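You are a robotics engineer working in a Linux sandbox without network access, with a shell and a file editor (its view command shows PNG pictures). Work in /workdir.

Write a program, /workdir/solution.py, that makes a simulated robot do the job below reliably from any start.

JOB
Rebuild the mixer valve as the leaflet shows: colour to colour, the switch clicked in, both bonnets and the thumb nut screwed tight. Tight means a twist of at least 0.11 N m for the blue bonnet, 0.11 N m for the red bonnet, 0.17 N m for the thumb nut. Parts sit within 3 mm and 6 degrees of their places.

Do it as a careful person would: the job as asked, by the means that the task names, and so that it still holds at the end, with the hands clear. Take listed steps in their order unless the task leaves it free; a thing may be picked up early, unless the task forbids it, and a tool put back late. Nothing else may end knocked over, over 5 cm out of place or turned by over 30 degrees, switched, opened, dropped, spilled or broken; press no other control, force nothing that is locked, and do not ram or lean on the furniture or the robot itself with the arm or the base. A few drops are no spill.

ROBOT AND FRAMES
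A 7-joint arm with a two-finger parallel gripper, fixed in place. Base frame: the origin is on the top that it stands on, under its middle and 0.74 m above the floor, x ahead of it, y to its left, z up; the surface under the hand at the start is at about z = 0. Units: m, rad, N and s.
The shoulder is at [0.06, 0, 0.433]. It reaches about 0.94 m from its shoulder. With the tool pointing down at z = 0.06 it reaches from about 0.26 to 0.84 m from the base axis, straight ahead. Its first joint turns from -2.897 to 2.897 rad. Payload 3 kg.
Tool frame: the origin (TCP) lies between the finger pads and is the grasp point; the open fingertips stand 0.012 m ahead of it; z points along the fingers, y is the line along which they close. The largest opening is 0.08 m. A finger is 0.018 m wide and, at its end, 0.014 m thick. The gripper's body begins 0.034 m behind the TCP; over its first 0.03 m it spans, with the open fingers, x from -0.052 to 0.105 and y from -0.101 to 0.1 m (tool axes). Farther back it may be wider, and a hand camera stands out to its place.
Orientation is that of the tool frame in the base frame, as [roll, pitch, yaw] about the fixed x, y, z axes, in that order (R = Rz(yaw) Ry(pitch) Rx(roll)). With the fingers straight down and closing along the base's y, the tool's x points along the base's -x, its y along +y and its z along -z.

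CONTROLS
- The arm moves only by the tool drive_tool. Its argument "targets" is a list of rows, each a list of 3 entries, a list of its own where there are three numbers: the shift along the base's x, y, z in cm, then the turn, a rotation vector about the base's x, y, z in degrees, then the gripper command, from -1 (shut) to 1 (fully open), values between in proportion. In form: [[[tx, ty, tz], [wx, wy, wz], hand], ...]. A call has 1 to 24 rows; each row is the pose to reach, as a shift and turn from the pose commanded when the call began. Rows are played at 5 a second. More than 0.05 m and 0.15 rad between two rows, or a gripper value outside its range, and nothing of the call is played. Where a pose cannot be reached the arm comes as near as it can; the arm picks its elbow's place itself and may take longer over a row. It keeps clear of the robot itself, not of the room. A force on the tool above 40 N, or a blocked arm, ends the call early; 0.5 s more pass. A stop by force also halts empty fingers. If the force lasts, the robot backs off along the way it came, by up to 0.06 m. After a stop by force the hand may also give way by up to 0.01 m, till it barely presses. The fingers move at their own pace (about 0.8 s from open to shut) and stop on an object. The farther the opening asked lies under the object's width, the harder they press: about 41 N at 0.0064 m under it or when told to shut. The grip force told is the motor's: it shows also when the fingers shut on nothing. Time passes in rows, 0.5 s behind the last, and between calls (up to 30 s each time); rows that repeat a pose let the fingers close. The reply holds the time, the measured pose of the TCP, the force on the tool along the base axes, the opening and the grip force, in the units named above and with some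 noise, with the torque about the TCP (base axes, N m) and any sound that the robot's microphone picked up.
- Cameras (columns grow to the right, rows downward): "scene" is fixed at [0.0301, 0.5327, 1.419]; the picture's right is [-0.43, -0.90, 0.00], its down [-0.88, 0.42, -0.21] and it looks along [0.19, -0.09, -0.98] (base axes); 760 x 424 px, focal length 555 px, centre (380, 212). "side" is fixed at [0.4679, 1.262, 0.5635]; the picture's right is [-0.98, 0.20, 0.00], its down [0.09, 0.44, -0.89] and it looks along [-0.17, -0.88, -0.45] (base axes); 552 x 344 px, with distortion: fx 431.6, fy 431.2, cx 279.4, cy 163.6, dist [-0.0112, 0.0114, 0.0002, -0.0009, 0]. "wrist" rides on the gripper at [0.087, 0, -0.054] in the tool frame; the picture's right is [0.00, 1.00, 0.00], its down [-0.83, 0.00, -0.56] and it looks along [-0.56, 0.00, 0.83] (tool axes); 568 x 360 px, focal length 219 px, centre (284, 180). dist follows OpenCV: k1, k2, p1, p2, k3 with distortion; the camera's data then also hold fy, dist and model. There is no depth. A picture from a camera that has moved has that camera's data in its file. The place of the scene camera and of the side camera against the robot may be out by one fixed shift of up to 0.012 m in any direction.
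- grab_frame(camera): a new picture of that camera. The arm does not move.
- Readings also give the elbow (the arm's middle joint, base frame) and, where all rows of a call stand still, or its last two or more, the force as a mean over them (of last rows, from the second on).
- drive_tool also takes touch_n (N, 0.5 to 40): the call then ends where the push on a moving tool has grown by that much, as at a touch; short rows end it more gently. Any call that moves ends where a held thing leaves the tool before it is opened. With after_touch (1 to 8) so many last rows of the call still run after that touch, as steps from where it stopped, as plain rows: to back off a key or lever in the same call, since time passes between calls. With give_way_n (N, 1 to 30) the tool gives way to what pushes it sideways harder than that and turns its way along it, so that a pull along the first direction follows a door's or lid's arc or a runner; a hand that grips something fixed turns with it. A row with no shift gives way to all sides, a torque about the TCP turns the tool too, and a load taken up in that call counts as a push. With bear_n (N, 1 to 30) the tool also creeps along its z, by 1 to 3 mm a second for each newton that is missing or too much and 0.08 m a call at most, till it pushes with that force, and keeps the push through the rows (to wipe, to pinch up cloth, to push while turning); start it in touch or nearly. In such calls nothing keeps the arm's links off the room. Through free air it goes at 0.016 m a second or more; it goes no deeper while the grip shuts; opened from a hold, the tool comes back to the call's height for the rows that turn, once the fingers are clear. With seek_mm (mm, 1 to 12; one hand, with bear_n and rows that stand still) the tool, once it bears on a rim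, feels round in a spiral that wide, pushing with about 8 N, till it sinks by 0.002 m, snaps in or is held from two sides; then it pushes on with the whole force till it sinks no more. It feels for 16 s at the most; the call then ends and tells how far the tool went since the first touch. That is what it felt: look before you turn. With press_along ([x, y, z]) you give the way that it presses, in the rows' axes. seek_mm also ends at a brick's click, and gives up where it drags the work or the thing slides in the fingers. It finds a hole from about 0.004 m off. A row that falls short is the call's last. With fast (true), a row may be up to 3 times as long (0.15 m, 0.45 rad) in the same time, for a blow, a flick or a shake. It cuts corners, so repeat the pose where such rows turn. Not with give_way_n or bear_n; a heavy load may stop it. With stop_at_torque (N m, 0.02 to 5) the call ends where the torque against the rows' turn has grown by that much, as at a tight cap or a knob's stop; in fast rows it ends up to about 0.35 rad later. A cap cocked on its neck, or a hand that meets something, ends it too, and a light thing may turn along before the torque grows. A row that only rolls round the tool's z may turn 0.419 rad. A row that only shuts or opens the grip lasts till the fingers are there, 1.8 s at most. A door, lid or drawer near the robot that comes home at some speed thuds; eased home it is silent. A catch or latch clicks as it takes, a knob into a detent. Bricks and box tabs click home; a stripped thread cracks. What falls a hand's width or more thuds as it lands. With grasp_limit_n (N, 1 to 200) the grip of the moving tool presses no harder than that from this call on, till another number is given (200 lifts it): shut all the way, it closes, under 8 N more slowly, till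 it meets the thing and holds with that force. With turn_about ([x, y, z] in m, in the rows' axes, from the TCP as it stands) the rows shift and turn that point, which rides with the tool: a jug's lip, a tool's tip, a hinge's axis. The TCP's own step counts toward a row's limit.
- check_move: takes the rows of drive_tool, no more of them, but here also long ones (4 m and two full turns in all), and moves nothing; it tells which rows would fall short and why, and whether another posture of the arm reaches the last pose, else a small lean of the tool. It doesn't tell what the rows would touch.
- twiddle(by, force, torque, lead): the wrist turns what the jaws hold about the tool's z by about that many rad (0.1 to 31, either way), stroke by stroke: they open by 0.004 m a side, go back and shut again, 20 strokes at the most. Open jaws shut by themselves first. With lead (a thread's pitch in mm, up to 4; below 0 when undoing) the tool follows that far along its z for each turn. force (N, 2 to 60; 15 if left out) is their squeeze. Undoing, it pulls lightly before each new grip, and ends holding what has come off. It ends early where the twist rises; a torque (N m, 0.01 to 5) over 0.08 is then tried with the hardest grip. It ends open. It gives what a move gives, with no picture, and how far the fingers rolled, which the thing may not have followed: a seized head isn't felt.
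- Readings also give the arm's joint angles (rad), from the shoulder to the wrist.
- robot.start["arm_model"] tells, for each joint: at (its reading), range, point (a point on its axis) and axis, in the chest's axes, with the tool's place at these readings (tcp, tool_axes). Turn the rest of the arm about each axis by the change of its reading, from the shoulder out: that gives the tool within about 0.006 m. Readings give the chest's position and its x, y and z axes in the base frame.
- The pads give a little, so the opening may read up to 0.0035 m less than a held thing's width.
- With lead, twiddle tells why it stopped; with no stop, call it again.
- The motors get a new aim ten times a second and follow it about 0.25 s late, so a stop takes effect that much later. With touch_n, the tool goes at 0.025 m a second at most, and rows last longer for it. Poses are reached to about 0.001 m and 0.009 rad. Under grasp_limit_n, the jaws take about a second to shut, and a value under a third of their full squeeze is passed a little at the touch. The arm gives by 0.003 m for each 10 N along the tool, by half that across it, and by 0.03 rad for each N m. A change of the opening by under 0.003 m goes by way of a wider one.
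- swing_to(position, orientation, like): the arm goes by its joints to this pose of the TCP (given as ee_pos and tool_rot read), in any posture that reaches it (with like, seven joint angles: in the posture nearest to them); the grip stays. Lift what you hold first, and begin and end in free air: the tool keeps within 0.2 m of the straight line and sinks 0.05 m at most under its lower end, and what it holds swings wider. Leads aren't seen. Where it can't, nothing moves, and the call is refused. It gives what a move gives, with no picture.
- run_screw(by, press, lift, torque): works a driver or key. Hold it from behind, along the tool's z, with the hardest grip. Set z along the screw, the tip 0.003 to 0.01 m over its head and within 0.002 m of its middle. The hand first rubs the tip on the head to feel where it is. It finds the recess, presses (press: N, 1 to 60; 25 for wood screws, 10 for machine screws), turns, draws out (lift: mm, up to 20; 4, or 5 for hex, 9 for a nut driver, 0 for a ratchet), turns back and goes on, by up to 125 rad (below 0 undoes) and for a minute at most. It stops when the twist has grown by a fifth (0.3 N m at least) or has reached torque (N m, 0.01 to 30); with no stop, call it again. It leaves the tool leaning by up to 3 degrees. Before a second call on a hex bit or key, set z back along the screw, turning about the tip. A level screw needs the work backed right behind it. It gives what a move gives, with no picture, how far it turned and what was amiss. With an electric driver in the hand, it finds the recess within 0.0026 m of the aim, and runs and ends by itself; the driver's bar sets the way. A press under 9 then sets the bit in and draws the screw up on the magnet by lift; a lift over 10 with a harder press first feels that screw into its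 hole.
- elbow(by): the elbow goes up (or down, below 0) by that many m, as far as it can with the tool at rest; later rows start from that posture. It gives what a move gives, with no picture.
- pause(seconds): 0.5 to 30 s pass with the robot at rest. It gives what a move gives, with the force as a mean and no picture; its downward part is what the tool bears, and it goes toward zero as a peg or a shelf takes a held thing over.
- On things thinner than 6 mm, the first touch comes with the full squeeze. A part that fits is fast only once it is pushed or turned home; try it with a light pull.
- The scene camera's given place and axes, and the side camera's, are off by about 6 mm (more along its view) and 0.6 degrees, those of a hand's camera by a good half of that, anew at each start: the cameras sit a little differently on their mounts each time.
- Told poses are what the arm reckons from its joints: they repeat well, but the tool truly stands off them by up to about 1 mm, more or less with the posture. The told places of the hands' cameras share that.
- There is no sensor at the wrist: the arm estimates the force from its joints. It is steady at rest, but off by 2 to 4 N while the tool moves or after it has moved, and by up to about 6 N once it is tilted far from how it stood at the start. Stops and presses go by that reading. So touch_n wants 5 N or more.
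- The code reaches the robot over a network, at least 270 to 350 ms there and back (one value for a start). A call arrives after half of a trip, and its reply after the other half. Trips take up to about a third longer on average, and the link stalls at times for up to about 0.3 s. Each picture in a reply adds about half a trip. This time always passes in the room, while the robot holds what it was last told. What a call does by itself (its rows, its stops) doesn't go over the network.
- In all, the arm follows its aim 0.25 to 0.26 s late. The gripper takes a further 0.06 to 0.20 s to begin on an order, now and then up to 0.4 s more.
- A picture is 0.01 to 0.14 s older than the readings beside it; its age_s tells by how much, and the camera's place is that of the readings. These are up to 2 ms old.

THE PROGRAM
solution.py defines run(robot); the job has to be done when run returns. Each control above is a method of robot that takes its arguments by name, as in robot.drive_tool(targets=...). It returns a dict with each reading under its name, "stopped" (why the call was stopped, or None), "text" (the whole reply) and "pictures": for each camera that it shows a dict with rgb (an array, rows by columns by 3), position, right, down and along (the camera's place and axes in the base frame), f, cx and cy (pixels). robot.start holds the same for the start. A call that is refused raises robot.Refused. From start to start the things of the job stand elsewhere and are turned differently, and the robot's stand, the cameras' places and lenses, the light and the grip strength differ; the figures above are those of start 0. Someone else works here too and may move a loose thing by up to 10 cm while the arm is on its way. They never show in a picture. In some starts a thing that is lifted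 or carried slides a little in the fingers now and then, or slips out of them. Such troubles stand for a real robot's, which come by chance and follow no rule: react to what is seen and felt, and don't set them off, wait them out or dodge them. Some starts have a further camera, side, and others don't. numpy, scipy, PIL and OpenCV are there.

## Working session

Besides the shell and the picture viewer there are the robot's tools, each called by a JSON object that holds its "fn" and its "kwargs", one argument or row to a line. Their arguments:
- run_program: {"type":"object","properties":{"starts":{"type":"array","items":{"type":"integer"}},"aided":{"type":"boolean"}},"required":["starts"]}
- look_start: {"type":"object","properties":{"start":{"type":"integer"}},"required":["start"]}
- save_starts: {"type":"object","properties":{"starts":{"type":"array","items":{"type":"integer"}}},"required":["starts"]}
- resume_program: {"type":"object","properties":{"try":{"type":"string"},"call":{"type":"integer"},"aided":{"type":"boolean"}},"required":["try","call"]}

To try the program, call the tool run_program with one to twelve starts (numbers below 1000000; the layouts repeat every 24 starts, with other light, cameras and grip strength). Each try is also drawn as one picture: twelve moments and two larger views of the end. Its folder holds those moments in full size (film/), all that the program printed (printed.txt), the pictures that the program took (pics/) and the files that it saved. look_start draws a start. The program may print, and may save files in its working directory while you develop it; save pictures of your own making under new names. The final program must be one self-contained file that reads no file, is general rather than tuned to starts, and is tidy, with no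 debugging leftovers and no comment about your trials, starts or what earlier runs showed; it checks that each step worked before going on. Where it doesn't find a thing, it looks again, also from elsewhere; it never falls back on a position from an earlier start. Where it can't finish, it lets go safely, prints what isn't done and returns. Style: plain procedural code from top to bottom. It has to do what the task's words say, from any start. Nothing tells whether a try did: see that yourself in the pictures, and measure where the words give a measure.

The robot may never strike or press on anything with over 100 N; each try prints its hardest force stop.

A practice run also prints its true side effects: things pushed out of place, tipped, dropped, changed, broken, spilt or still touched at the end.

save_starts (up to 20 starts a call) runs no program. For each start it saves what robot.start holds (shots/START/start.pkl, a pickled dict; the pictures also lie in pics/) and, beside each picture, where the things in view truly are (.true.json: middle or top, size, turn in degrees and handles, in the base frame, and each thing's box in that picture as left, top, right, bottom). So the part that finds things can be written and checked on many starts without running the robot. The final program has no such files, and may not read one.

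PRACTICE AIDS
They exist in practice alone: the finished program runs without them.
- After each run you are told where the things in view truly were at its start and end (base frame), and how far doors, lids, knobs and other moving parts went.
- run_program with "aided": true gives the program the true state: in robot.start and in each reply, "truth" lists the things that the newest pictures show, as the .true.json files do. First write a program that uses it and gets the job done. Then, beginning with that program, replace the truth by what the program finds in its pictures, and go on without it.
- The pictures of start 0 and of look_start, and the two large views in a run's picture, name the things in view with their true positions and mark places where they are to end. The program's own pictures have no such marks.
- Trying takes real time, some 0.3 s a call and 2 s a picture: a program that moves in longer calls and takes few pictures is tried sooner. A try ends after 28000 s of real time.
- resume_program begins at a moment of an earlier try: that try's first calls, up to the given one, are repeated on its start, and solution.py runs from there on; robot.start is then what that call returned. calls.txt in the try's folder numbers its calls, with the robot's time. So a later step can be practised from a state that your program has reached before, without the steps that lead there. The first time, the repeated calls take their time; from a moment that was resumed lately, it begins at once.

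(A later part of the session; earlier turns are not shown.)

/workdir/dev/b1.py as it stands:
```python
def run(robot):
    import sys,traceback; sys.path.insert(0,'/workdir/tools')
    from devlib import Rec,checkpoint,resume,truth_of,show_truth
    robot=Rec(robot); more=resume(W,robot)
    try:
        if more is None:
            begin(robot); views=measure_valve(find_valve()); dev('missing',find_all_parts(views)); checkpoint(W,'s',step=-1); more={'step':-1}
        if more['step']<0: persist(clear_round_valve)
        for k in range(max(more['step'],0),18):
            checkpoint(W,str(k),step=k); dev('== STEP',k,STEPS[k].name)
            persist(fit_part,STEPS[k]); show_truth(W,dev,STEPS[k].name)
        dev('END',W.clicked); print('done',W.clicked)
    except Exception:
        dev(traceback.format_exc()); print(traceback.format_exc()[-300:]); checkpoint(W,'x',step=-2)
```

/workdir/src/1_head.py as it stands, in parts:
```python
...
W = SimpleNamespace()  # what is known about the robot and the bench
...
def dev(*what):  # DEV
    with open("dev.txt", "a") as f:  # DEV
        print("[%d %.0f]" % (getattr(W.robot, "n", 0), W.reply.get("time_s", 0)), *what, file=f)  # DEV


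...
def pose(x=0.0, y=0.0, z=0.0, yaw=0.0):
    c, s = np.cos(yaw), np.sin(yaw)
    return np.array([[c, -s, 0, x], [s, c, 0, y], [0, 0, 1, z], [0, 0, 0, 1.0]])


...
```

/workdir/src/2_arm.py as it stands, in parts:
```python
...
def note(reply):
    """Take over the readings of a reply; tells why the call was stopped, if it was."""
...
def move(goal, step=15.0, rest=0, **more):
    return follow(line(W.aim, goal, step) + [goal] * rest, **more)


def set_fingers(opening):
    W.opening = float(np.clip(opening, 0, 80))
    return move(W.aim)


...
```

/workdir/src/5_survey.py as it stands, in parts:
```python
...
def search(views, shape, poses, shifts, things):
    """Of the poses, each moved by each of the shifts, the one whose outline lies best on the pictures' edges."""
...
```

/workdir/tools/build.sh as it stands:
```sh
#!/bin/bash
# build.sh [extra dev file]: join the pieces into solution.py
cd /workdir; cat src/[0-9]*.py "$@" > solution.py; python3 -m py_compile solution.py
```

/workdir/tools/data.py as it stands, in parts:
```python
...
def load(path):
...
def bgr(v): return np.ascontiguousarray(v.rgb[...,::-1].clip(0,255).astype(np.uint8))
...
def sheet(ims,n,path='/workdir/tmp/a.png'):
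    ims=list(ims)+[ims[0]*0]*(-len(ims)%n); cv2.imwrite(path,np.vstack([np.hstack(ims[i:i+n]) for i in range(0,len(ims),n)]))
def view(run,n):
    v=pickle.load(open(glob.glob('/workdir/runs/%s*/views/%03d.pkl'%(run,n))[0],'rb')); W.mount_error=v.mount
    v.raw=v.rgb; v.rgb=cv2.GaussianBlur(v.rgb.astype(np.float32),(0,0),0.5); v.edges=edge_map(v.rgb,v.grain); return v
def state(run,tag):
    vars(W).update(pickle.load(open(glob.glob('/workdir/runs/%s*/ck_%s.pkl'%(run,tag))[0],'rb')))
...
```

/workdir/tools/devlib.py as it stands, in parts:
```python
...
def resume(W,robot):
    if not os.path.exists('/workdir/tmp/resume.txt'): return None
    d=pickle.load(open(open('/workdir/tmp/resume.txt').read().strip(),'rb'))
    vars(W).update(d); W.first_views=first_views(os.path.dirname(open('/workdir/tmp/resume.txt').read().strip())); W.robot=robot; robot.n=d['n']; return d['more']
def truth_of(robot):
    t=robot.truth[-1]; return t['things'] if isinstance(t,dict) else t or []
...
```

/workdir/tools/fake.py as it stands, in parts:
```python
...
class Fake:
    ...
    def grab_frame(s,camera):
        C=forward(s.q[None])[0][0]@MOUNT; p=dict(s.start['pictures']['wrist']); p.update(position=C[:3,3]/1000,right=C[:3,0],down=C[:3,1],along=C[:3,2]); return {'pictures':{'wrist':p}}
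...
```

```bash
cd /workdir; grep -n "rolled" -r dev tmp/*.py src tmp/src_old 2>/dev/null | cut -c1-220 | head; cat > tmp/t24.py <<'E'
import pickle,glob
for f in sorted(glob.glob('/workdir/runs/021_start2/ck_*.pkl')):
    d=pickle.load(open(f,'rb')); print(f[-10:],list(d['reply'].keys())); break
E
python3 tmp/t24.py; grep -h -i "twiddle" runs/021_start2/calls.txt | head -3
```

```text
src/8_fit.py:108:        W.opening, turned = W.width, turned + abs(W.reply["fingers rolled"])
2/ck_0.pkl ['stopped', 'text', 'time_s', 'ee_pos', 'tool_rot', 'contact_force', 'ft_torque', 'grip_width', 'grip_force', 'joint angles', 'elbow', "joints allow a turn about the tool's z of", 'chest position', 'chest axes', 'hardest press of base, trunk or arm so far', 'stops so far', 'truth']
240 458.5 s twiddle
243 500.1 s twiddle
246 537.6 s twiddle
```

```bash
cd /workdir; tools/build.sh dev/b1.py; ls tmp/resume.txt
```

```text
ls: cannot access 'tmp/resume.txt': No such file or directory
```

{"fn": "run_program", "kwargs": {
  "starts": [13,14,15,16],
  "aided": true
}}

```text
start 13: the program ran to its end; ended at 1399 s after 502 calls; force stops 0; side effects: none; picture: runs/024_start13/film.png
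truly, at the start (base frame, m): ceramic sleeve middle [0.672, 0.055, 0.015], turned -178.0 degrees; white piston middle [0.653, 0.187, 0.009], turned 171.0 degrees; flow spring middle [0.695, 0.094, 0.009], turned 170.0 degrees; steel core middle [0.627, -0.036, 0.015], turned 167.0 degrees; brass tube middle [0.826, 0.028, 0.019], turned 149.0 degrees; blue coil middle [0.574, 0.026, 0.016], turned 147.0 degrees; ceramic sleeve middle [0.483, 0.188, 0.015], turned 163.0 degrees; white piston middle [0.23, 0.06, 0.009], turned 150.0 degrees; flow spring middle [0.239, 0.136, 0.009], turned 170.0 degrees; steel core middle [0.406, 0.07, 0.015], turned -152.0 degrees; brass tube middle [0.311, 0.008, 0.019], turned 165.0 degrees; red coil middle [0.39, 0.0, 0.016], turned -156.0 degrees; steel yoke middle [0.728, -0.009, 0.009], turned -159.0 degrees; cola tile middle [0.215, -0.087, 0.014], turned 145.0 degrees; blue bonnet middle [0.579, 0.161, 0.02], turned 172.0 degrees; red bonnet middle [0.339, 0.09, 0.02], turned -163.0 degrees
truly, at the end (base frame, m): ceramic sleeve middle [0.517, 0.071, 0.105], turned -150.0 degrees; brass tube middle [0.481, -0.028, 0.117], turned -121.0 degrees; blue coil middle [0.52, -0.028, 0.114], turned 147.0 degrees; ceramic sleeve middle [0.483, 0.029, 0.105], turned -166.0 degrees; steel core middle [0.52, -0.028, 0.105], turned -151.0 degrees; brass tube middle [0.519, -0.028, 0.117], turned -165.0 degrees; red coil middle [0.481, -0.028, 0.114], turned -156.0 degrees; steel yoke middle [0.5, -0.029, 0.126], turned -180.0 degrees; cola tile middle [0.215, -0.087, 0.014], turned 145.0 degrees; blue bonnet middle [0.517, 0.072, 0.113], turned 142.0 degrees; red bonnet middle [0.483, 0.03, 0.113], turned -158.0 degrees; thumb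 nut middle [0.5, -0.028, 0.142], turned 144.0 degrees; micro switch middle [0.522, 0.02, 0.101], turned 180.0 degrees; leaflet middle [0.557, -0.23, 0.133], turned 164.0 degrees
the nut does not screw tight
no nut is to be seen
no nut is to be seen
no nut is to be seen
no nut is to be seen
no nut is to be seen
aise last
  File "solution.py", line 1635, in persist
    return action(*arguments)
  File "solution.py", line 1590, in fit_part
    fetch(step.name)
    ~~~~~^^^^^^^^^^^
  File "solution.py", line 1452, in fetch
    raise Trouble(f"no {name} is to be seen")
<run_path>.Trouble: no nut is to be seen

start 14: the program ran to its end; ended at 1218 s after 461 calls; force stops 0; side effects: none; picture: runs/024_start14/film.png
truly, at the start (base frame, m): ceramic sleeve middle [0.746, 0.086, 0.015], turned 166.0 degrees; white piston middle [0.815, 0.061, 0.009], turned -161.0 degrees; flow spring middle [0.901, 0.043, 0.009], turned 145.0 degrees; steel core middle [0.723, 0.181, 0.015], turned -160.0 degrees; brass tube middle [0.813, 0.176, 0.019], turned -150.0 degrees; blue coil middle [0.642, -0.01, 0.016], turned 159.0 degrees; ceramic sleeve middle [0.411, 0.031, 0.015], turned -156.0 degrees; white piston middle [0.312, 0.1, 0.009], turned 146.0 degrees; flow spring middle [0.351, 0.026, 0.009], turned 148.0 degrees; steel core middle [0.4, -0.039, 0.015], turned -175.0 degrees; brass tube middle [0.243, 0.056, 0.019], turned 178.0 degrees; red coil middle [0.464, 0.07, 0.016], turned -148.0 degrees; steel yoke middle [0.777, -0.126, 0.009], turned -149.0 degrees; cola tile middle [0.203, 0.085, 0.014], turned 180.0 degrees; blue bonnet middle [0.619, 0.139, 0.02], turned -175.0 degrees; red bonnet middle [0.496, 0.149, 0.02], turned 156.0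 degrees
truly, at the end (base frame, m): ceramic sleeve middle [0.567, 0.072, 0.105], turned -164.0 degrees; white piston middle [0.567, 0.071, 0.099], turned 140.0 degrees; flow spring middle [0.567, 0.071, 0.117], turned 90.0 degrees; steel core middle [0.569, -0.028, 0.105], turned 169.0 degrees; brass tube middle [0.53, -0.028, 0.117], turned 150.0 degrees; blue coil middle [0.569, -0.028, 0.114], turned 128.0 degrees; white piston middle [0.533, 0.03, 0.099], turned 56.0 degrees; flow spring middle [0.533, 0.03, 0.117], turned 180.0 degrees; brass tube middle [0.569, -0.028, 0.117], turned -93.0 degrees; red coil middle [0.53, -0.029, 0.114], turned -148.0 degrees; steel yoke middle [0.55, -0.028, 0.126], turned -180.0 degrees; cola tile middle [0.551, 0.105, 0.104], turned 0.0 degrees; blue bonnet middle [0.567, 0.072, 0.113], turned -174.0 degrees; red bonnet middle [0.533, 0.03, 0.113], turned 35.0 degrees; thumb nut middle [0.55, -0.028, 0.142], turned -133.0 degrees; micro switch middle [0.572, 0.02, 0.101], turned 179.0 degrees
done True

start 15: the program ran to its end; ended at 1391 s after 541 calls; force stops 0; side effects: none; picture: runs/024_start15/film.png
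truly, at the start (base frame, m): ceramic sleeve middle [0.473, -0.105, 0.015], turned -18.0 degrees; white piston middle [0.329, -0.165, 0.009], turned -6.0 degrees; flow spring middle [0.216, -0.15, 0.009], turned 14.0 degrees; steel core middle [0.456, -0.198, 0.015], turned 35.0 degrees; brass tube middle [0.29, -0.065, 0.019], turned -25.0 degrees; blue coil middle [0.415, -0.089, 0.016], turned -17.0 degrees; ceramic sleeve middle [0.672, -0.131, 0.015], turned -10.0 degrees; white piston middle [0.747, -0.296, 0.009], turned -17.0 degrees; flow spring middle [0.836, -0.103, 0.009], turned -32.0 degrees; steel core middle [0.693, -0.282, 0.015], turned -34.0 degrees; brass tube middle [0.893, -0.134, 0.019], turned -12.0 degrees; red coil middle [0.7, -0.04, 0.016], turned 21.0 degrees; steel yoke middle [0.264, -0.199, 0.009], turned 5.0 degrees; cola tile middle [0.78, -0.2, 0.014], turned 29.0 degrees; blue bonnet middle [0.464, -0.261, 0.02], turned 20.0 degrees; red bonnet middle [0.565, -0.272, 0.02], turned 19.0 degrees
truly, at the end (base frame, m): ceramic sleeve middle [0.567, -0.13, 0.105], turned -151.0 degrees; white piston middle [0.566, -0.129, 0.099], turned -36.0 degrees; flow spring middle [0.567, -0.13, 0.117], turned 15.0 degrees; steel core middle [0.57, -0.073, 0.105], turned 4.0 degrees; brass tube middle [0.57, -0.073, 0.117], turned -26.0 degrees; blue coil middle [0.531, -0.072, 0.114], turned -17.0 degrees; ceramic sleeve middle [0.533, -0.172, 0.105], turned -10.0 degrees; white piston middle [0.533, -0.172, 0.099], turned -47.0 degrees; flow spring middle [0.533, -0.172, 0.117], turned -62.0 degrees; steel core middle [0.53, -0.073, 0.105], turned 50.0 degrees; brass tube middle [0.531, -0.072, 0.117], turned 16.0 degrees; red coil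 middle [0.569, -0.073, 0.114], turned -10.0 degrees; steel yoke middle [0.551, -0.072, 0.126], turned 0.0 degrees; cola tile middle [0.55, -0.206, 0.104], turned 0.0 degrees; blue bonnet middle [0.533, -0.172, 0.113], turned 50.0 degrees; red bonnet middle [0.567, -0.13, 0.113], turned 49.0 degrees
the yoke slipped out of the fingers
done True

start 16: the program ran to its end; ended at 1199 s after 482 calls; force stops 0; side effects: none; picture: runs/024_start16/film.png
truly, at the start (base frame, m): ceramic sleeve middle [0.637, 0.248, 0.015], turned 177.0 degrees; white piston middle [0.681, 0.171, 0.009], turned -165.0 degrees; flow spring middle [0.739, 0.375, 0.009], turned -169.0 degrees; steel core middle [0.715, 0.197, 0.015], turned 147.0 degrees; brass tube middle [0.84, 0.195, 0.019], turned -157.0 degrees; blue coil middle [0.582, 0.214, 0.016], turned 162.0 degrees; ceramic sleeve middle [0.375, 0.281, 0.015], turned 162.0 degrees; white piston middle [0.267, 0.297, 0.009], turned 163.0 degrees; flow spring middle [0.22, 0.17, 0.009], turned 144.0 degrees; steel core middle [0.332, 0.095, 0.015], turned -178.0 degrees; brass tube middle [0.166, 0.241, 0.019], turned 179.0 degrees; red coil middle [0.39, 0.156, 0.016], turned -178.0 degrees; steel yoke middle [0.748, 0.15, 0.009], turned -179.0 degrees; cola tile middle [0.231, 0.064, 0.014], turned 162.0 degrees; blue bonnet middle [0.568, 0.294, 0.02], turned -171.0 degrees; red bonnet middle [0.333, 0.229, 0.02], turned 151.0 degrees
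truly, at the end (base frame, m): ceramic sleeve middle [0.517, 0.222, 0.105], turned -153.0 degrees; white piston middle [0.516, 0.222, 0.099], turned -162.0 degrees; flow spring middle [0.483, 0.18, 0.117], turned -80.0 degrees; steel core middle [0.481, 0.122, 0.105], turned 147.0 degrees; brass tube middle [0.52, 0.122, 0.117], turned -127.0 degrees; blue coil middle [0.52, 0.122, 0.114], turned 162.0 degrees; ceramic sleeve middle [0.483, 0.18, 0.105], turned 133.0 degrees; white piston middle [0.482, 0.18, 0.099], turned 102.0 degrees; flow spring middle [0.518, 0.223, 0.117], turned 144.0 degrees; steel core middle [0.519, 0.122, 0.105], turned 152.0 degrees; brass tube middle [0.48, 0.122, 0.117], turned 59.0 degrees; red coil middle [0.481, 0.122, 0.114], turned -178.0 degrees; steel yoke middle [0.499, 0.122, 0.126], turned -180.0 degrees; cola tile middle [0.501, 0.255, 0.104], turned 0.0 degrees; blue bonnet middle [0.517, 0.222, 0.113], turned -170.0 degrees; red bonnet middle [0.483, 0.18, 0.113], turned 121.0 degrees
done True
```

```bash
cd /workdir; ls runs | tail -5; grep -n "STEP 16" -A40 runs/024_start13/dev.txt | grep -v "in hand\|carr" | cut -c1-200 | head -50
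```

```text
023_start9
024_start13
024_start14
024_start15
024_start16
291:[395 888] == STEP 16 nut
292-[395 888] restage nut [(8.3, 9.4, array([-0.11,  1.2 , -0.01,  1.1 , -0.08,  0.71,  0.49]), array([ 0.13, -0.08, -0.99]), array([0., 0., 1.]))]
293-[398 895]   there nut [ 0.11  0.65 -0.  ] match 0.74 doubt 7.3
294-[401 900]   between [-0.05 -0.51  0.51] z -0.28 match 0.65
295-[402 902]   shut 23.8 37.5 [ 0.   0.3 -0.8]
299-[406 911]   down False [ 0.31 -0.17 -0.04] [-1.   0.8  1.4]
300-[411 917]   there nut [-0.31 -0.64 -0.01] match 0.69 doubt 11.1
301-[414 922]   between [-0.57 -0.38  0.01] z -0.12 match 0.63
302-[415 924]   shut 23.8 37.2 [-1.2  0.7 -0.6]
304-[416 924]   plans [(5, 9.5, 10.6), (6, 9.4, 10.6), (7, 10.4, 10.6), (8, 10.4, 10.6)]
308-[418 930]   valve [-0.33 -0.12 -0.1  -0.17] match 0.71
309-[420 935]     ! None stopped in row 9: the force on the tool changed by as much a
310-[420 935]   lower nut True [ 0.23  0.34 51.42] [-0.6  0.8  0.6]
311-[422 951]   twiddle False [0.06 0.06] down 0.47 [-0.9  0.5  0.3] 38.199999999999996 turned 2.5 q7 1.40
312-[425 994]   twiddle False [ 0.11 -0.25] down 1.44 [-1.   0.2  0.7] 38.199999999999996 turned 12.5 q7 1.83
313-[428 1046]   twiddle False [-0.21 -0.1 ] down 4.64 [-0.6  0.3 -1. ] 37.8 turned 22.5 q7 -0.38
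314-[431 1089]   twiddle False [-0.14 -0.13] down 5.21 [-0.1  0.4  0.1] 37.8 turned 32.5 q7 0.13
315-[433 1144]     ! None the arm has no room for the strokes
316-[434 1144]   twiddle True [-0.19 -0.7 ] down 6.60 [-0.2  0.5 -0.2] 24.2 turned 38.6 q7 2.09
317-[443 1156]   twists [0.02, 0.02, -0.03, -0.23, -0.21, -0.16, 0.03]
318-[444 1178]     ! None the twist at the wrist rose to the torque asked for
319-[445 1178]   twiddle True [-0.27 -0.26] down 6.81 [-1.   0.2 -0.2] 38.199999999999996 turned 39.2 q7 -0.40
320-[454 1191]   twists [0.0, -0.07, 0.04, 0.07, 0.35, 0.12, -0.01]
321-[456 1248]   twiddle False [-0.09 -0.53] down 5.68 [-1.3 -0.4  0.5] 38.199999999999996 turned 49.2 q7 -1.91
322-[465 1261]   twists [0.01, 0.11, 0.24, 0.23, 0.1, 0.03, 0.01]
323-[467 1299]   twiddle False [ 0.41 -0.91] down 3.80 [-1.3  1.2  0.1] 38.199999999999996 turned 59.2 q7 1.77
324-[476 1312]   twists [0.05, 0.08, -0.06, 0.21, 0.13, 0.31, 0.01]
325-[477 1360]     ! None the twist at the wrist rose to the torque asked for
326-[478 1360]   twiddle True [ 0.24 -0.09] down 6.39 [-0.6  1.6 -0.5] 38.6 turned 65.8 q7 -0.31
327-[487 1374]   twists [-0.03, 0.05, 0.11, 0.3, 0.02, 0.15, -0.01]
328-[487 1374] TROUBLE the nut does not screw tight
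329-[490 1379] TROUBLE no nut is to be seen
330-[493 1384] TROUBLE no nut is to be seen
331-[496 1389] TROUBLE no nut is to be seen
```

```bash
cd /workdir; for s in 13 14 15 16; do echo == $s; grep -h "twiddle\|twists\|seek\|slip\|TROUBLE\|click" runs/024_start$s/dev.txt | sed -E 's/ +/ /g' | cut -c1-150; done
```

```text
== 13
[75 163] click True -2.0 [-0.9 -1.5 -2.2]
[219 425] twiddle False [ 0.51 -0.33] down 0.17 [-1.6 0.8 -0.5] 42.1 turned 2.5 q7 0.54
[222 468] twiddle False [ 0.63 -0.09] down 4.31 [-1.1 1. -0.9] 41.7 turned 12.5 q7 0.98
[225 507] twiddle True [ 0.38 -0.36] down 4.63 [-1.6 1.3 -1. ] 41.7 turned 18.7 q7 0.25
[230 514] twists [-0.1, 0.32, 0.06]
[247 557] twiddle False [-0.28 0.32] down 0.18 [-1. 0.7 -0.4] 41.7 turned 2.5 q7 0.82
[250 600] twiddle False [-0.21 0. ] down 3.69 [ 0. 0.8 -0.5] 41.7 turned 12.5 q7 1.32
[253 639] twiddle True [-0.05 0.3 ] down 6.45 [-0.8 1.4 -0.2] 41.7 turned 18.4 q7 0.43
[260 649] twists [0.0, 0.15, 0.23, 0.45, -0.05]
[422 951] twiddle False [0.06 0.06] down 0.47 [-0.9 0.5 0.3] 38.199999999999996 turned 2.5 q7 1.40
[425 994] twiddle False [ 0.11 -0.25] down 1.44 [-1. 0.2 0.7] 38.199999999999996 turned 12.5 q7 1.83
[428 1046] twiddle False [-0.21 -0.1 ] down 4.64 [-0.6 0.3 -1. ] 37.8 turned 22.5 q7 -0.38
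[431 1089] twiddle False [-0.14 -0.13] down 5.21 [-0.1 0.4 0.1] 37.8 turned 32.5 q7 0.13
[434 1144] twiddle True [-0.19 -0.7 ] down 6.60 [-0.2 0.5 -0.2] 24.2 turned 38.6 q7 2.09
[443 1156] twists [0.02, 0.02, -0.03, -0.23, -0.21, -0.16, 0.03]
[445 1178] twiddle True [-0.27 -0.26] down 6.81 [-1. 0.2 -0.2] 38.199999999999996 turned 39.2 q7 -0.40
[454 1191] twists [0.0, -0.07, 0.04, 0.07, 0.35, 0.12, -0.01]
[456 1248] twiddle False [-0.09 -0.53] down 5.68 [-1.3 -0.4 0.5] 38.199999999999996 turned 49.2 q7 -1.91
[465 1261] twists [0.01, 0.11, 0.24, 0.23, 0.1, 0.03, 0.01]
[467 1299] twiddle False [ 0.41 -0.91] down 3.80 [-1.3 1.2 0.1] 38.199999999999996 turned 59.2 q7 1.77
[476 1312] twists [0.05, 0.08, -0.06, 0.21, 0.13, 0.31, 0.01]
[478 1360] twiddle True [ 0.24 -0.09] down 6.39 [-0.6 1.6 -0.5] 38.6 turned 65.8 q7 -0.31
[487 1374] twists [-0.03, 0.05, 0.11, 0.3, 0.02, 0.15, -0.01]
[487 1374] TROUBLE the nut does not screw tight
[490 1379] TROUBLE no nut is to be seen
[493 1384] TROUBLE no nut is to be seen
[496 1389] TROUBLE no nut is to be seen
[499 1394] TROUBLE no nut is to be seen
[502 1399] TROUBLE no nut is to be seen
== 14
[83 182] seek [-1.47 0.06 -0.55] [1.7 0. 1.5] stopped in row 4: it sank and bears again, or is held from two sides; the commanded pose is now the meas
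[83 182] click True 0.0 [1.7 0. 1.5]
[117 244] seek [-1.42 0.85 -1.52] [1.9 0.2 2.1] stopped in row 4: it sank and bears again, or is held from two sides; the commanded pose is now the me
[215 425] twiddle False [-0.76 -0.5 ] down 0.91 [ 0.3 -1.3 1.5] 41.8 turned 2.5 q7 1.82
[218 479] twiddle False [-1.14 0.13] down 3.55 [0.1 0.8 0.4] 41.8 turned 12.5 q7 -0.24
[221 519] twiddle True [-0.84 0.16] down 4.88 [2. 1. 0.8] 41.8 turned 18.5 q7 -0.28
[228 529] twists [0.05, 0.11, 0.33, 0.54, -0.04]
[246 575] twiddle False [0.45 0.07] down 0.28 [ 1.1 0.2 -0.8] 42.2 turned 2.5 q7 0.45
[249 620] twiddle False [0.13 0.05] down 1.86 [ 0.5 -2. 2.4] 42.2 turned 12.5 q7 0.91
[252 661] twiddle True [-0.65 0.41] down 4.97 [ 0.7 -0.8 0.7] 42.7 turned 18.9 q7 0.25
[259 672] twists [0.06, 0.21, 0.24, 0.5, 0.06]
[407 954] twiddle False [ 0.09 -1.01] down 0.49 [-1.4 -0.5 0.5] 37.699999999999996 turned 2.5 q7 0.93
[410 998] twiddle False [ 0.21 -0.64] down 1.62 [ 2.6 -1.6 0.4] 37.900000000000006 turned 12.5 q7 1.40
[413 1041] twiddle False [ 0.18 -0.92] down 3.32 [-0.6 0.9 -0.2] 37.900000000000006 turned 22.5 q7 1.92
[416 1094] twiddle False [-0.08 -1.07] down 5.92 [ 1.1 -3.1 -0.4] 37.900000000000006 turned 32.5 q7 -0.25
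[419 1140] twiddle False [-0.12 -1.06] down 6.19 [ 0.4 -0.9 -0.2] 37.400000000000006 turned 42.5 q7 0.22
[427 1152] twists [-0.03, 0.17, 0.25, 0.22, 0.41, -0.03]
[457 1213] seek [-1.23 -0.12 -1.51] [ 0.2 -1.4 1.7] stopped in row 4: it sank and bears again, or is held from two sides; the commanded pose is now th
== 15
[88 191] click True -2.0 [ 1.7 -1.1 1. ]
[230 439] twiddle False [ 0. -0.29] down 1.03 [0.4 0. 0.9] 42.0 turned 2.5 q7 -0.79
[233 482] twiddle False [-0.44 -0.09] down 2.34 [1.7 0.3 1.3] 42.0 turned 12.5 q7 -0.19
[236 522] twiddle True [-0.06 -0.57] down 5.20 [1.6 0. 2.5] 42.6 turned 18.6 q7 -0.88
[243 531] twists [0.11, 0.37, 0.3, 0.44, 0.15]
[260 565] seek [-0.89 -0.5 7.93] [2.7 0.9 0.7] stopped in row 4: it sank and bears again, or is held from two sides; the commanded pose is now the mea
[262 573] twiddle False [-1.18 -0.64] down 0.90 [ 0.3 -1.8 0.6] 41.8 turned 2.5 q7 1.03
[265 615] twiddle False [-1.13 -0.71] down 3.13 [1.8 1.2 0.6] 41.8 turned 12.5 q7 1.52
[268 654] twiddle True [-1.2 -0.43] down 6.05 [1.4 0.8 1.4] 41.8 turned 18.5 q7 0.71
[273 660] twists [0.07, 0.42, 0.17]
[366 831] seek [-0.85 -2.74 8.38] [-0.6 -0.7 2.2] stopped in row 4: it sank and bears again, or is held from two sides; the commanded pose is now the 
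[414 913] slip at [-246.71 -128.52 -26.01] after 3.5 s
[414 913] TROUBLE the yoke slipped out of the fingers
[499 1093] twiddle False [-0.83 1.36] down 0.32 [ 1.1 -0.1 1.2] 38.3 turned 2.5 q7 0.07
[502 1136] twiddle False [-0.64 1.59] down 1.54 [1.2 0.5 0.7] 38.3 turned 12.5 q7 0.62
[505 1181] twiddle False [-0.1 0.7] down 3.98 [ 2.5 1.2 -0.6] 38.9 turned 22.5 q7 1.15
[508 1223] twiddle False [0. 1.07] down 5.66 [1. 0.4 1.4] 38.0 turned 32.5 q7 1.64
[511 1284] twiddle False [-0.17 0.25] down 8.08 [1.7 0.4 0.5] 37.400000000000006 turned 41.4 q7 1.14
[514 1348] twiddle False [-0.11 1.69] down 4.64 [1.4 1.1 0.5] 38.0 turned 50.5 q7 0.86
[522 1359] twists [-0.02, 0.27, 0.17, 0.3, 0.4, -0.05]
== 16
[73 154] click True -3.0 [ 1.1 2.1 -0.3]
[107 206] seek [ 0.16 0.3 -0.78] [ 1.1 -0.2 0.5] stopped in row 4: it sank and bears again, or is held from two sides; the commanded pose is now the m
[203 373] twiddle False [0.24 0.04] down 0.75 [-0.2 1. -0.8] 42.1 turned 2.5 q7 0.93
[206 417] twiddle False [0.28 0.19] down 3.94 [ 1.6 -0.9 1.3] 42.1 turned 12.5 q7 1.54
[209 455] twiddle True [ 0.46 -0.5 ] down 6.62 [ 1.2 2.7 -0.3] 42.9 turned 18.5 q7 0.81
[217 466] twists [0.05, 0.12, 0.13, 0.2, 0.4, -0.12]
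[234 499] seek [0.72 0.05 8.9 ] [-1. 0.5 2.8] stopped in row 4: it sank and bears again, or is held from two sides; the commanded pose is now the meas
[236 516] twiddle False [ 0.61 -0.21] down 1.15 [ 0.3 1. -0.5] 41.8 turned 2.5 q7 0.68
[239 560] twiddle False [ 0.93 -0.47] down 2.63 [ 0.5 0.9 -1.8] 41.6 turned 12.5 q7 1.21
[242 599] twiddle True [ 1.28 -0.16] down 5.52 [-0.5 0.6 0.1] 41.6 turned 18.6 q7 0.47
[247 607] twists [-0.13, 0.2, -0.09]
[343 771] seek [ 0.5 -1.6 8.3] [0.4 1.8 1.1] stopped in row 4: it sank and bears again, or is held from two sides; the commanded pose is now the measu
[427 923] twiddle False [-0.19 -0.18] down 0.35 [ 0.3 1.2 -0.7] 37.8 turned 2.5 q7 0.51
[430 967] twiddle False [-0.63 -0.16] down 1.55 [-0.4 1. -1.1] 37.8 turned 12.5 q7 0.97
[433 1010] twiddle False [-0.35 -1.04] down 3.76 [-0.3 -0.3 -0.5] 37.8 turned 22.5 q7 1.54
[436 1054] twiddle False [-0.21 -0.12] down 6.87 [ 0.1 2.1 -0.3] 37.8 turned 32.5 q7 2.04
[439 1124] twiddle True [-0.48 -0.74] down 6.88 [ 1.6 1. -0.6] 37.8 turned 40.8 q7 -0.61
[447 1135] twists [-0.07, -0.03, 0.3, 0.3, 0.4, 0.13]
```

```bash
cd /workdir; sed -n '428,436p' runs/024_start13/calls.txt; cat > dev/e1.py <<'E'
def run(robot):
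    import sys,traceback; sys.path.insert(0,'/workdir/tools')
    from devlib import Rec,checkpoint,resume,truth_of,show_truth
    robot=Rec(robot); more=resume(W,robot); W.held=None; note(robot.start); W.opening=W.width
    def nut():
        r=robot.grab_frame(camera='wrist'); return [(round(t['centre'][2]*1000,2),t['yaw']) for t in truth_of(robot) if 'nut' in t['name']]
    def reads(n):
        out=[]
        for _ in range(n):
            r=robot.pause(seconds=0.5); out.append(r['ft_torque'][2])
        return np.array(out),r['joint angles'][6],r['tool_rot'][2]
    try:
        dev(robot.start['text'][:900])
        dev('open',*reads(12),nut())
        r=robot.pause(seconds=3); dev(r['text'][:700])
        dev('long',[robot.pause(seconds=3)['ft_torque'][2] for _ in range(6)])
        for stroke in range(5):
            start=W.aim
            move(start@pose(yaw=-0.8)); set_fingers(0); dev('shut',W.width,*reads(5),nut())
            for turn in (-0.4,0,0.4,0.8):
                s=move(start@pose(yaw=turn),stop_at_torque=0.25); t,q,y=reads(6); dev(' turn',turn,bool(s),'%.3f'%t.mean(),t,q,y,nut(),W.force)
            set_fingers(38); dev('open',*reads(5),nut()); move(start)
        print('ok')
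    except Exception:
        dev(traceback.format_exc()); print(traceback.format_exc()[-300:])
E
echo /workdir/runs/024_start13/ck_16.pkl > tmp/resume.txt; tools/build.sh dev/e1.py
```

```text
428 1046.2 s grab_frame
429 1047.5 s drive_tool
430 1088.7 s twiddle
431 1089.1 s grab_frame
432 1090.3 s drive_tool
433 1143.7 s twiddle
434 1144.0 s grab_frame
435 1145.7 s drive_tool
436 1147.5 s drive_tool
```

{"fn": "resume_program", "kwargs": {
  "try": "024_start13",
  "call": 432,
  "aided": true
}}

```text
start 13: the program ran to its end; ended at 1447 s after 260 calls; force stops 0; side effects: none; picture: runs/025_start13/film.png
truly, at the start (base frame, m): ceramic sleeve middle [0.672, 0.055, 0.015], turned -178.0 degrees; white piston middle [0.653, 0.187, 0.009], turned 171.0 degrees; flow spring middle [0.695, 0.094, 0.009], turned 170.0 degrees; steel core middle [0.627, -0.036, 0.015], turned 167.0 degrees; brass tube middle [0.826, 0.028, 0.019], turned 149.0 degrees; blue coil middle [0.574, 0.026, 0.016], turned 147.0 degrees; ceramic sleeve middle [0.483, 0.188, 0.015], turned 163.0 degrees; white piston middle [0.23, 0.06, 0.009], turned 150.0 degrees; flow spring middle [0.239, 0.136, 0.009], turned 170.0 degrees; steel core middle [0.406, 0.07, 0.015], turned -152.0 degrees; brass tube middle [0.311, 0.008, 0.019], turned 165.0 degrees; red coil middle [0.39, 0.0, 0.016], turned -156.0 degrees; steel yoke middle [0.728, -0.009, 0.009], turned -159.0 degrees; cola tile middle [0.215, -0.087, 0.014], turned 145.0 degrees; blue bonnet middle [0.579, 0.161, 0.02], turned 172.0 degrees; red bonnet middle [0.339, 0.09, 0.02], turned -163.0 degrees
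truly, at the end (base frame, m): ceramic sleeve middle [0.517, 0.071, 0.105], turned -150.0 degrees; brass tube middle [0.481, -0.028, 0.117], turned -121.0 degrees; blue coil middle [0.52, -0.028, 0.114], turned 147.0 degrees; ceramic sleeve middle [0.483, 0.029, 0.105], turned -166.0 degrees; steel core middle [0.52, -0.028, 0.105], turned -151.0 degrees; brass tube middle [0.519, -0.028, 0.117], turned -165.0 degrees; red coil middle [0.481, -0.028, 0.114], turned -156.0 degrees; steel yoke middle [0.5, -0.029, 0.126], turned -180.0 degrees; cola tile middle [0.215, -0.087, 0.014], turned 145.0 degrees; blue bonnet middle [0.517, 0.072, 0.113], turned 142.0 degrees; red bonnet middle [0.483, 0.03, 0.113], turned -158.0 degrees; thumb nut middle [0.5, -0.028, 0.142], turned 151.0 degrees; micro switch middle [0.522, 0.02, 0.101], turned 180.0 degrees; leaflet middle [0.557, -0.23, 0.133], turned 164.0 degrees
ok
```

```bash
cd /workdir; cat runs/025_start13/dev.txt | sed -E 's/ +/ /g' | cut -c1-260
```

```text
[395 1090] time_s: 1090.3
ee_pos: [0.4993, -0.0282, 0.1504]
tool_rot: [3.136, -0.002, 2.836]
contact_force: [-0.2, 0.1, -0.5]
ft_torque: [0.07, -0.06, -0.07]
grip_width: 0.0378
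grip_force: 0.1
joint angles: [0.066, 0.316, -0.105, 2.573, 0.148, 0.258, 0.129]
elbow: [0.2358, 0.0031, 0.708]
joints allow a turn about the tool's z of: [2.618, -4.712]
chest position: [0.0, -0.0001, 0.433]
chest axes: [[1.0, 0.0, 0.0], [0.0, 1.0, 0.0], [0.0, 0.0, 1.0]]
[408 1090] open [-0.1 -0.11 -0.08 -0.1 -0.15 -0.12 -0.1 -0.11 -0.11 -0.08 -0.05 -0.09] 0.129 2.836 []
[409 1090] time_s: 1111.3
ee_pos: [0.4993, -0.0282, 0.1505]
tool_rot: [3.136, -0.002, 2.836]
contact_force: [-0.5, 0.6, -0.3]
mean force: [-0.65, 0.46, -0.48]
ft_torque: [-0.02, 0.05, -0.06]
grip_width: 0.0378
grip_force: 0.1
joint angles: [0.066, 0.316, -0.105, 2.573, 0.148, 0.258, 0.129]
elbow: [0.2358, 0.0031, 0.708]
chest position: [0.0, -0.0001, 0.433]
chest axes: [[1.0, 0.0, 0.0], [0.0, 1.0, 0.0], [0.0, 0.0, 1.0]]
[415 1090] long [0.0, -0.05, -0.07, -0.11, -0.02, 0.06]
[423 1138] shut 24.2 [-0.06 -0.11 -0.12 -0.1 -0.07] -0.543 -2.644 []
[431 1147] turn -0.4 False -0.152 [-0.15 -0.15 -0.15 -0.16 -0.15 -0.15] -0.206 -3.045 [] [-1.1 2. -0.9]
[439 1157] turn 0 False -0.040 [-0.08 -0.01 -0.01 -0.04 -0.02 -0.08] 0.133 2.838 [] [-0.3 0.3 -0.2]
[447 1168] turn 0.4 False -0.092 [-0.05 -0.07 -0.07 -0.15 -0.15 -0.06] 0.464 2.44 [] [0.8 1.6 0.6]
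[455 1178] turn 0.8 False -0.038 [-0.06 -0.03 -0.01 -0.03 -0.05 -0.05] 0.803 2.037 [] [-1.4 1. -0.5]
[462 1188] open [ 0.02 -0.01 0.02 0.01 -0.04] 0.803 2.037 []
[471 1201] shut 24.2 [-0.09 -0.15 -0.11 -0.1 -0.06] -0.534 -2.644 []
[479 1211] turn -0.4 False -0.065 [-0.1 -0.08 -0.07 -0.04 -0.04 -0.06] -0.199 -3.042 [] [-0.2 0.5 -1. ]
[487 1221] turn 0 False -0.062 [-0.06 -0.08 -0.04 -0.04 -0.06 -0.09] 0.138 2.84 [] [0.6 0.7 0. ]
[495 1231] turn 0.4 False 0.023 [ 0.05 0.07 0.01 0.03 -0.01 -0.01] 0.473 2.44 [] [-0.1 1.7 -0.7]
[503 1242] turn 0.8 False -0.017 [ 0.04 0.01 -0.04 -0.05 -0.02 -0.04] 0.805 2.04 [] [-1. 0.3 -0.5]
[510 1252] open [-0.11 -0.09 -0.09 -0.07 -0.05] 0.806 2.04 []
[519 1265] shut 24.2 [-0.03 -0.05 -0.02 0.05 0.05] -0.524 -2.644 []
[527 1274] turn -0.4 False 0.033 [ 0.04 0.02 0.05 0.06 0.04 -0.01] -0.187 -3.044 [] [-0.2 0.3 -0.7]
[535 1285] turn 0 False -0.073 [-0.09 -0.08 -0.07 -0.06 -0.07 -0.07] 0.148 2.836 [] [ 1.8 -1.5 0.3]
[543 1295] turn 0.4 False 0.012 [0.02 0.02 0.02 0.01 0. 0. ] 0.487 2.435 [] [ 1.9 0.4 -1.4]
[551 1306] turn 0.8 False -0.067 [-0.07 -0.08 -0.09 -0.06 -0.06 -0.04] 0.826 2.034 [] [ 1.6 -1.4 -0.7]
[558 1316] open [-0.03 -0.09 -0.07 -0.04 -0.07] 0.819 2.042 []
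[567 1329] shut 24.2 [-0.07 -0.1 -0.08 -0.09 -0.1 ] -0.527 -2.646 []
[575 1338] turn -0.4 False -0.040 [-0.09 -0.01 -0.01 -0.04 -0.07 -0.02] -0.194 -3.042 [] [-0.6 1.7 0.2]
[576 1348] ! None stopped in row 4: the torque grew by the amount asked; the c
[583 1348] turn 0 True -0.008 [-0.08 -0.12 0.01 0. 0.04 0.1 ] 0.026 2.981 [] [-1.5 1.4 0.3]
[584 1358] ! None stopped in row 3: the torque grew by the amount asked; the c
[591 1358] turn 0.4 True 0.048 [-0.08 0. 0.06 0.16 0.08 0.07] 0.166 2.817 [] [-2.3 0.9 0.2]
[592 1368] ! None stopped in row 2: the torque grew by the amount asked; the c
[599 1368] turn 0.8 True -0.035 [-0.04 0.03 -0.05 -0.12 -0.05 0.02] 0.202 2.775 [] [-2. 2.2 0.5]
[606 1378] open [-0.09 -0.07 -0.04 0. -0.03] 0.202 2.775 []
[615 1390] shut 23.8 [-0.06 -0.04 0.07 -0.1 0.06] -0.52 -2.646 []
[616 1398] ! None stopped in row 2: the torque grew by the amount asked; the c
[623 1398] turn -0.4 True -0.077 [-0.12 -0.08 -0.06 -0.06 -0.06 -0.08] -0.49 -2.677 [] [-1.8 2.8 -0.1]
[624 1408] ! None stopped in row 3: the torque grew by the amount asked; the c
[631 1408] turn 0 True -0.093 [-0.22 -0.11 0.02 -0.02 -0.08 -0.15] -0.433 -2.746 [] [-1. 1. -0.7]
[632 1418] ! None stopped in row 3: the torque grew by the amount asked; the c
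[639 1418] turn 0.4 True -0.107 [-0.21 0.06 -0.11 -0.1 -0.07 -0.21] -0.368 -2.824 [] [-1.9 1.5 0.2]
[640 1428] ! None stopped in row 2: the torque grew by the amount asked; the c
[647 1428] turn 0.8 True -0.025 [ 0.02 -0.12 -0.07 0.03 0.11 -0.12] -0.333 -2.862 [] [-2.3 1.6 0.5]
[654 1438] open [-0.04 -0.02 -0.06 -0.09 -0.07] -0.335 -2.862 []
```

```bash
cd /workdir; rm tmp/resume.txt
cat > tools/stats.py <<'E'
import re,glob,sys,numpy as np,collections
np.set_printoptions(precision=2,suppress=True,linewidth=200)
END={'switch':0,'sleeve':0,'core':0,'tube':8,'coil':8,'yoke':28,'tile':0,'piston':22,'spring':21,'bonnet':10,'nut':52}
def vec(l,k=0): return np.array(re.findall(r'\[([-\d. e+]*)\]',l[l.index(']')+1:])[k].split(),float)
R=collections.defaultdict(list)
for f in sorted(sum((glob.glob('/workdir/runs/%s*/dev.txt'%r) for r in sys.argv[1:]),[])):
    cur={}
    for l in open(f):
        if '  between ' in l: cur={'lower':[],'seek':[],'hand':[],'hm':[]}
        elif ' in hand ' in l and cur: cur['hand'].append(vec(l,0)); cur['hm'].append(float(re.search(r'match (\S+)',l).group(1)))
        elif '  lower ' in l and cur: cur['lower'].append(vec(l))
        elif '  seek ' in l and cur: cur['seek'].append(vec(l))
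        elif '  seat ' in l and cur and cur['lower']:
            cur['seat']=vec(l); cur['match']=float(re.search(r'match (\S+)',l).group(1)); R[l.split('seat ')[1].split(' [')[0].split()[-1]].append(cur); cur={}
for k,L in R.items():
    a=np.array([c['lower'][-1][2]-END[k] for c in L]); s=np.array([c['seat'] for c in L]); h=np.array([c['hand'][-1] for c in L])
    print('%-6s n=%d seeks %d touch %.1f..%.1f | seat z %.1f..%.1f tilt %.1f xy %.1f match'%(k,len(L),sum(len(c['seek'])>0 for c in L),a.min(),a.max(),s[:,2].min(),s[:,2].max(),np.linalg.norm(s[:,3:5],axis=1).max(),np.abs(s[:,:2]).max()),np.sort([c['match'] for c in L])[[0,len(L)//2]],'| hand',np.abs(h).max(0),np.sort([c['hm'][-1] for c in L])[[0,len(L)//2]])
E
python3 tools/stats.py 024; grep -h "STEP 15" -A32 runs/024_start15/dev.txt | sed -E 's/ +/ /g' | cut -c1-220
```

```text
switch n=4 seeks 1 touch 2.3..5.7 | seat z -1.3..-0.6 tilt 5.7 xy 0.2 match [0.57 0.66] | hand [0.04 0.04 0.25] [0.48 0.56]
sleeve n=8 seeks 2 touch -1.1..10.2 | seat z -1.3..-0.4 tilt 3.2 xy 0.4 match [0.69 0.75] | hand [0.04 0.2  0.37] [0.48 0.61]
piston n=8 seeks 0 touch -1.2..0.5 | seat z -1.9..0.3 tilt 1.0 xy 0.2 match [0.66 0.93] | hand [0.   0.21 0.14] [0.42 0.5 ]
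spring n=8 seeks 0 touch -0.9..0.5 | seat z -1.5..0.8 tilt 3.8 xy 0.4 match [0.65 0.7 ] | hand [0.02 0.34 0.38] [0.51 0.61]
bonnet n=8 seeks 2 touch -1.9..9.5 | seat z -3.0..1.8 tilt 5.6 xy 1.0 match [0.54 0.63] | hand [0.12 0.22 1.05] [0.42 0.53]
core   n=8 seeks 0 touch -1.5..1.1 | seat z -3.0..0.2 tilt 4.8 xy 0.4 match [0.62 0.76] | hand [0.02 0.14 0.32] [0.52 0.76]
tube   n=8 seeks 2 touch -1.1..21.8 | seat z -3.6..0.5 tilt 8.2 xy 0.8 match [0.56 0.65] | hand [0.03 0.33 0.39] [0.47 0.54]
coil   n=8 seeks 0 touch -0.9..-0.2 | seat z -1.4..-0.1 tilt 2.0 xy 0.7 match [0.65 0.72] | hand [0.09 0.35 0.84] [0.52 0.57]
yoke   n=4 seeks 0 touch -0.7..-0.2 | seat z -2.0..-0.3 tilt 1.3 xy 1.1 match [0.71 0.73] | hand [0.26 0.13 0.18] [0.65 0.75]
nut    n=3 seeks 0 touch -1.3..-1.0 | seat z -1.2..-0.9 tilt 3.6 xy 0.6 match [0.72 0.73] | hand [0.04 0.14 0.65] [0.57 0.65]
tile   n=3 seeks 1 touch -0.4..7.1 | seat z -1.3..0.2 tilt 2.1 xy 0.7 match [0.82 0.85] | hand [0.07 0.16 0.16] [0.62 0.73]
[405 899] == STEP 15 yoke
[408 902] there yoke [ 0.05 -0.01 -0.05] match 0.62 doubt 2.6
[411 908] between [-0.55 -0.21 0.12] z -0.36 match 0.61
[412 910] shut 25.8 32.7 [0.3 1.3 1.9]
[413 910] in hand [-0.07 0.27 -0. ] match 0.58 foot [-0.58 0.27 16.27] axis [-0.01 -0. ]
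[413 910] plans [(0, 3.9, 6.4), (1, 3.9, 5.8)]
[413 910] carry [ 81. 81. 81. 81. 81. 81. 81. 81. 81. 81. 81. 101. 161. 161. 161. 171. 171. 171. 171. 166.]
[414 913] ! None stopped in row 9: the held thing left the tool; the commande
[414 913] slip at [-246.71 -128.52 -26.01] after 3.5 s
[414 913] TROUBLE the yoke slipped out of the fingers
[427 935] found [('yoke', array([ 255.6 , -118.78, 17.13]), array([ 0., -0., -1.]), 0.7)] knocked [] missing [] [(0.7, 'yoke', array([ 256., -119., 17.]), array([ 0., -0., -1.])), (0.8, 'yoke', array([ 256., -119., 17.])
[427 935] restage yoke [(5.9, 6.7, array([-0.32, 0.43, -0.09, 2.74, -0.34, 0.5 , -3.2 ]), array([-0.51, 0.01, -0.86]), array([ 1. , -0.02, 0. ]))]
[430 944] there yoke [ 0.45 -0.18 -0.04] match 0.59 doubt 3.9
[433 949] between [-0.15 0.27 0.69] z 16.97 match 0.61
[434 951] shut 25.5 32.7 [1.1 1.4 1.1]
[435 951] in hand [0.13 0.35 0.03] match 0.65 foot [-4.11 0.35 2.89] axis [51.41 -0. ]
[435 951] carry [78. 78. 78. 78. 78. 78. 78. 78. 78. 78. 78. 80. 82. 84. 85. 87. 89. 90. 92. 93. 94. 95. 96. 97. 97. 98. 98. 98. 98. 98. 97. 96. 95. 82.]
[438 968] carried [-0.6 -0.1 0.01] [ 0.54 0.16 -0.51 -0.06 0.32 0.21 -0.22]
[440 972] down False [-0.2 -1.25 0.6 ] [-1.1 0.1 4.7]
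[454 997] found [('yoke', array([ 384.76, -190.72, -0.59]), array([0., 0., 1.]), 0.1)] knocked [] missing [] [(0.1, 'yoke', array([ 385., -191., -1.]), array([0., 0., 1.])), (0.1, 'yoke', array([ 385., -191., -1.]), arra
[457 1008] there yoke [-0.06 -0.1 -0. ] match 0.67 doubt 2.7
[460 1014] between [-0.17 0.15 -0.08] z -0.56 match 0.68
[461 1015] shut 25.8 33.3 [0.6 0.4 1.6]
[462 1015] in hand [ 0.18 0.35 -0.04] match 0.68 foot [-0.06 0.35 15.97] axis [0.4 0. ]
[462 1015] plans [(1, 4.2, 6.7), (0, 4.2, 6.4)]
[462 1015] carry [ 80. 80. 120. 120. 120. 120. 160. 170. 170. 170. 170. 170. 170. 170. 166.]
[464 1024] carried [-0.33 0.16 -0.46] [-0.4 0.03 0.35 -0.01 -0.35 0.03 0.25]
[465 1024] in hand [ 0.13 -0.04 -0.01] match 0.65 foot [ 0.07 0.32 15.96] axis [0.4 0. ]
[465 1024] valve [-0.22 -0.31 -0.23 0.14] match 0.59
[467 1030] ! None stopped in row 18: the force on the tool changed by as much 
[467 1030] lower yoke True [ 0.79 0.07 27.74] [ 0.2 -0.5 0.7]
[470 1034] valve [ 0.26 -0.3 -0.25 -0.05] match 0.60
[470 1034] seat yoke [ 1.15 0.33 -1.96 -0.26 -1.25 -0.07] match 0.71
```

```bash
cd /workdir; grep -h -i "slip\|TROUBLE" runs/021_*/dev.txt runs/022_*/dev.txt | sed -E 's/ +/ /g' | cut -c1-120 | head -20; for s in 13 14 15 16; do ls -l --time-style=full-iso runs/024_start$s/dev.txt runs/024_start$s/ck_s.pkl runs/024_start$s/film.png| awk '{print $7}' | tr '\n' ' '; grep -c restage runs/024_start$s/dev.txt; head -4 runs/024_start$s/dev.txt | cut -c1-200; done
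```

```text
[57 124] TROUBLE the switch slipped out of the fingers
[377 766] TROUBLE the red coil slipped out of the fingers
[31 82] TROUBLE no clear way for the arm
[38 104] TROUBLE the red coil is not free for the fingers
[116 228] TROUBLE the switch slipped out of the fingers
[168 316] TROUBLE the switch is not to be found
[219 409] TROUBLE the switch is not to be found
[270 503] TROUBLE the switch is not to be found
[301 564] TROUBLE the switch was not between the fingers
[349 650] TROUBLE the switch is not to be found
 raise Trouble(f"the {part.name} is not to be found")
<run_path>.Trouble: the switch is not to be found
[37 89] TROUBLE the blue bonnet is no longer where it was
23:45:08.004018049 00:10:18.666767668 00:00:00.000000000 5
[14 23] valve [499.42 -28.99  90.16] 179.92 [-2.26  1.43  2.53 -0.41 -0.36  0.34] [-1.46  1.29  4.1  -0.29 -0.79  0.14] 0.7262455643314261
[34 54] survey 17 [] (6.0, 'blue coil')
[34 54] missing []
[34 54] clear blue coil
23:44:53.094070795 00:06:41.013523561 00:00:00.000000000 3
[14 23] valve [549.31 -28.32  91.24] 179.81 [ 4.74  1.08  0.51 -0.22 -0.02  0.57] [ 5.91  1.91  2.46  0.37 -0.41  0.06] 0.7257247756712344
[28 44] survey 14 [] (2.9, 'red bonnet')
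[28 44] missing []
[28 44] clear red coil
23:45:08.388287764 00:09:30.521492902 00:00:00.000000000 7
[14 27] valve [550.56 -72.82  89.88] -0.2 [ 0.96 -0.53 -1.99  0.08  0.08 -0.05] [ 0.79 -0.25 -5.19 -0.13  0.07  0.15] 0.7140386171740468
[32 53] survey 16 [] (2.9, 'blue bonnet')
[32 53] missing []
[32 53] clear red bonnet
23:45:08.463764448 00:06:46.232188093 00:00:00.000000000 6
[14 23] valve [499.93 121.67  89.68] 179.88 [-0.06  0.63  2.04 -0.33 -0.12  0.21] [ 0.55 -0.55  3.04 -0.57 -0.35 -0.19] 0.7307847280018539
[32 51] survey 16 [] (6.7, 'blue coil')
[32 51] missing []
[32 51] clear blue coilgrep: runs/022_*/dev.txt: No such file or directory
```

```bash
cd /workdir; cat > tmp/t25.py <<'E'
import sys; sys.path.insert(0,'/workdir/tools')
from data import *
import solution
solution.dev=lambda *a:None
ims=[]
for run,ids in (('023_start12',(185,191)),('023_start9',(128,134)),('024_start15',(418,422))):
    state(run,'s'); have=sorted(int(f.split('/')[-1][:-4]) for f in glob.glob('runs/%s/views/*.pkl'%run))
    for i in ids[:1]:
        v=view(run,min(have,key=lambda h:abs(h-i)))
        logs=np.log(cv2.GaussianBlur(v.rgb,(0,0),0.7)+4); d=np.linalg.norm(logs[...,[0,2]]-logs[...,1:2]-W.bench_tint,axis=2)
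        ims+=[bgr(v),np.dstack([np.clip(d/0.2*255,0,255).astype(np.uint8)]*3)]
sheet(ims,2)
E
python3 tmp/t25.py
```

```text
(no output)
```

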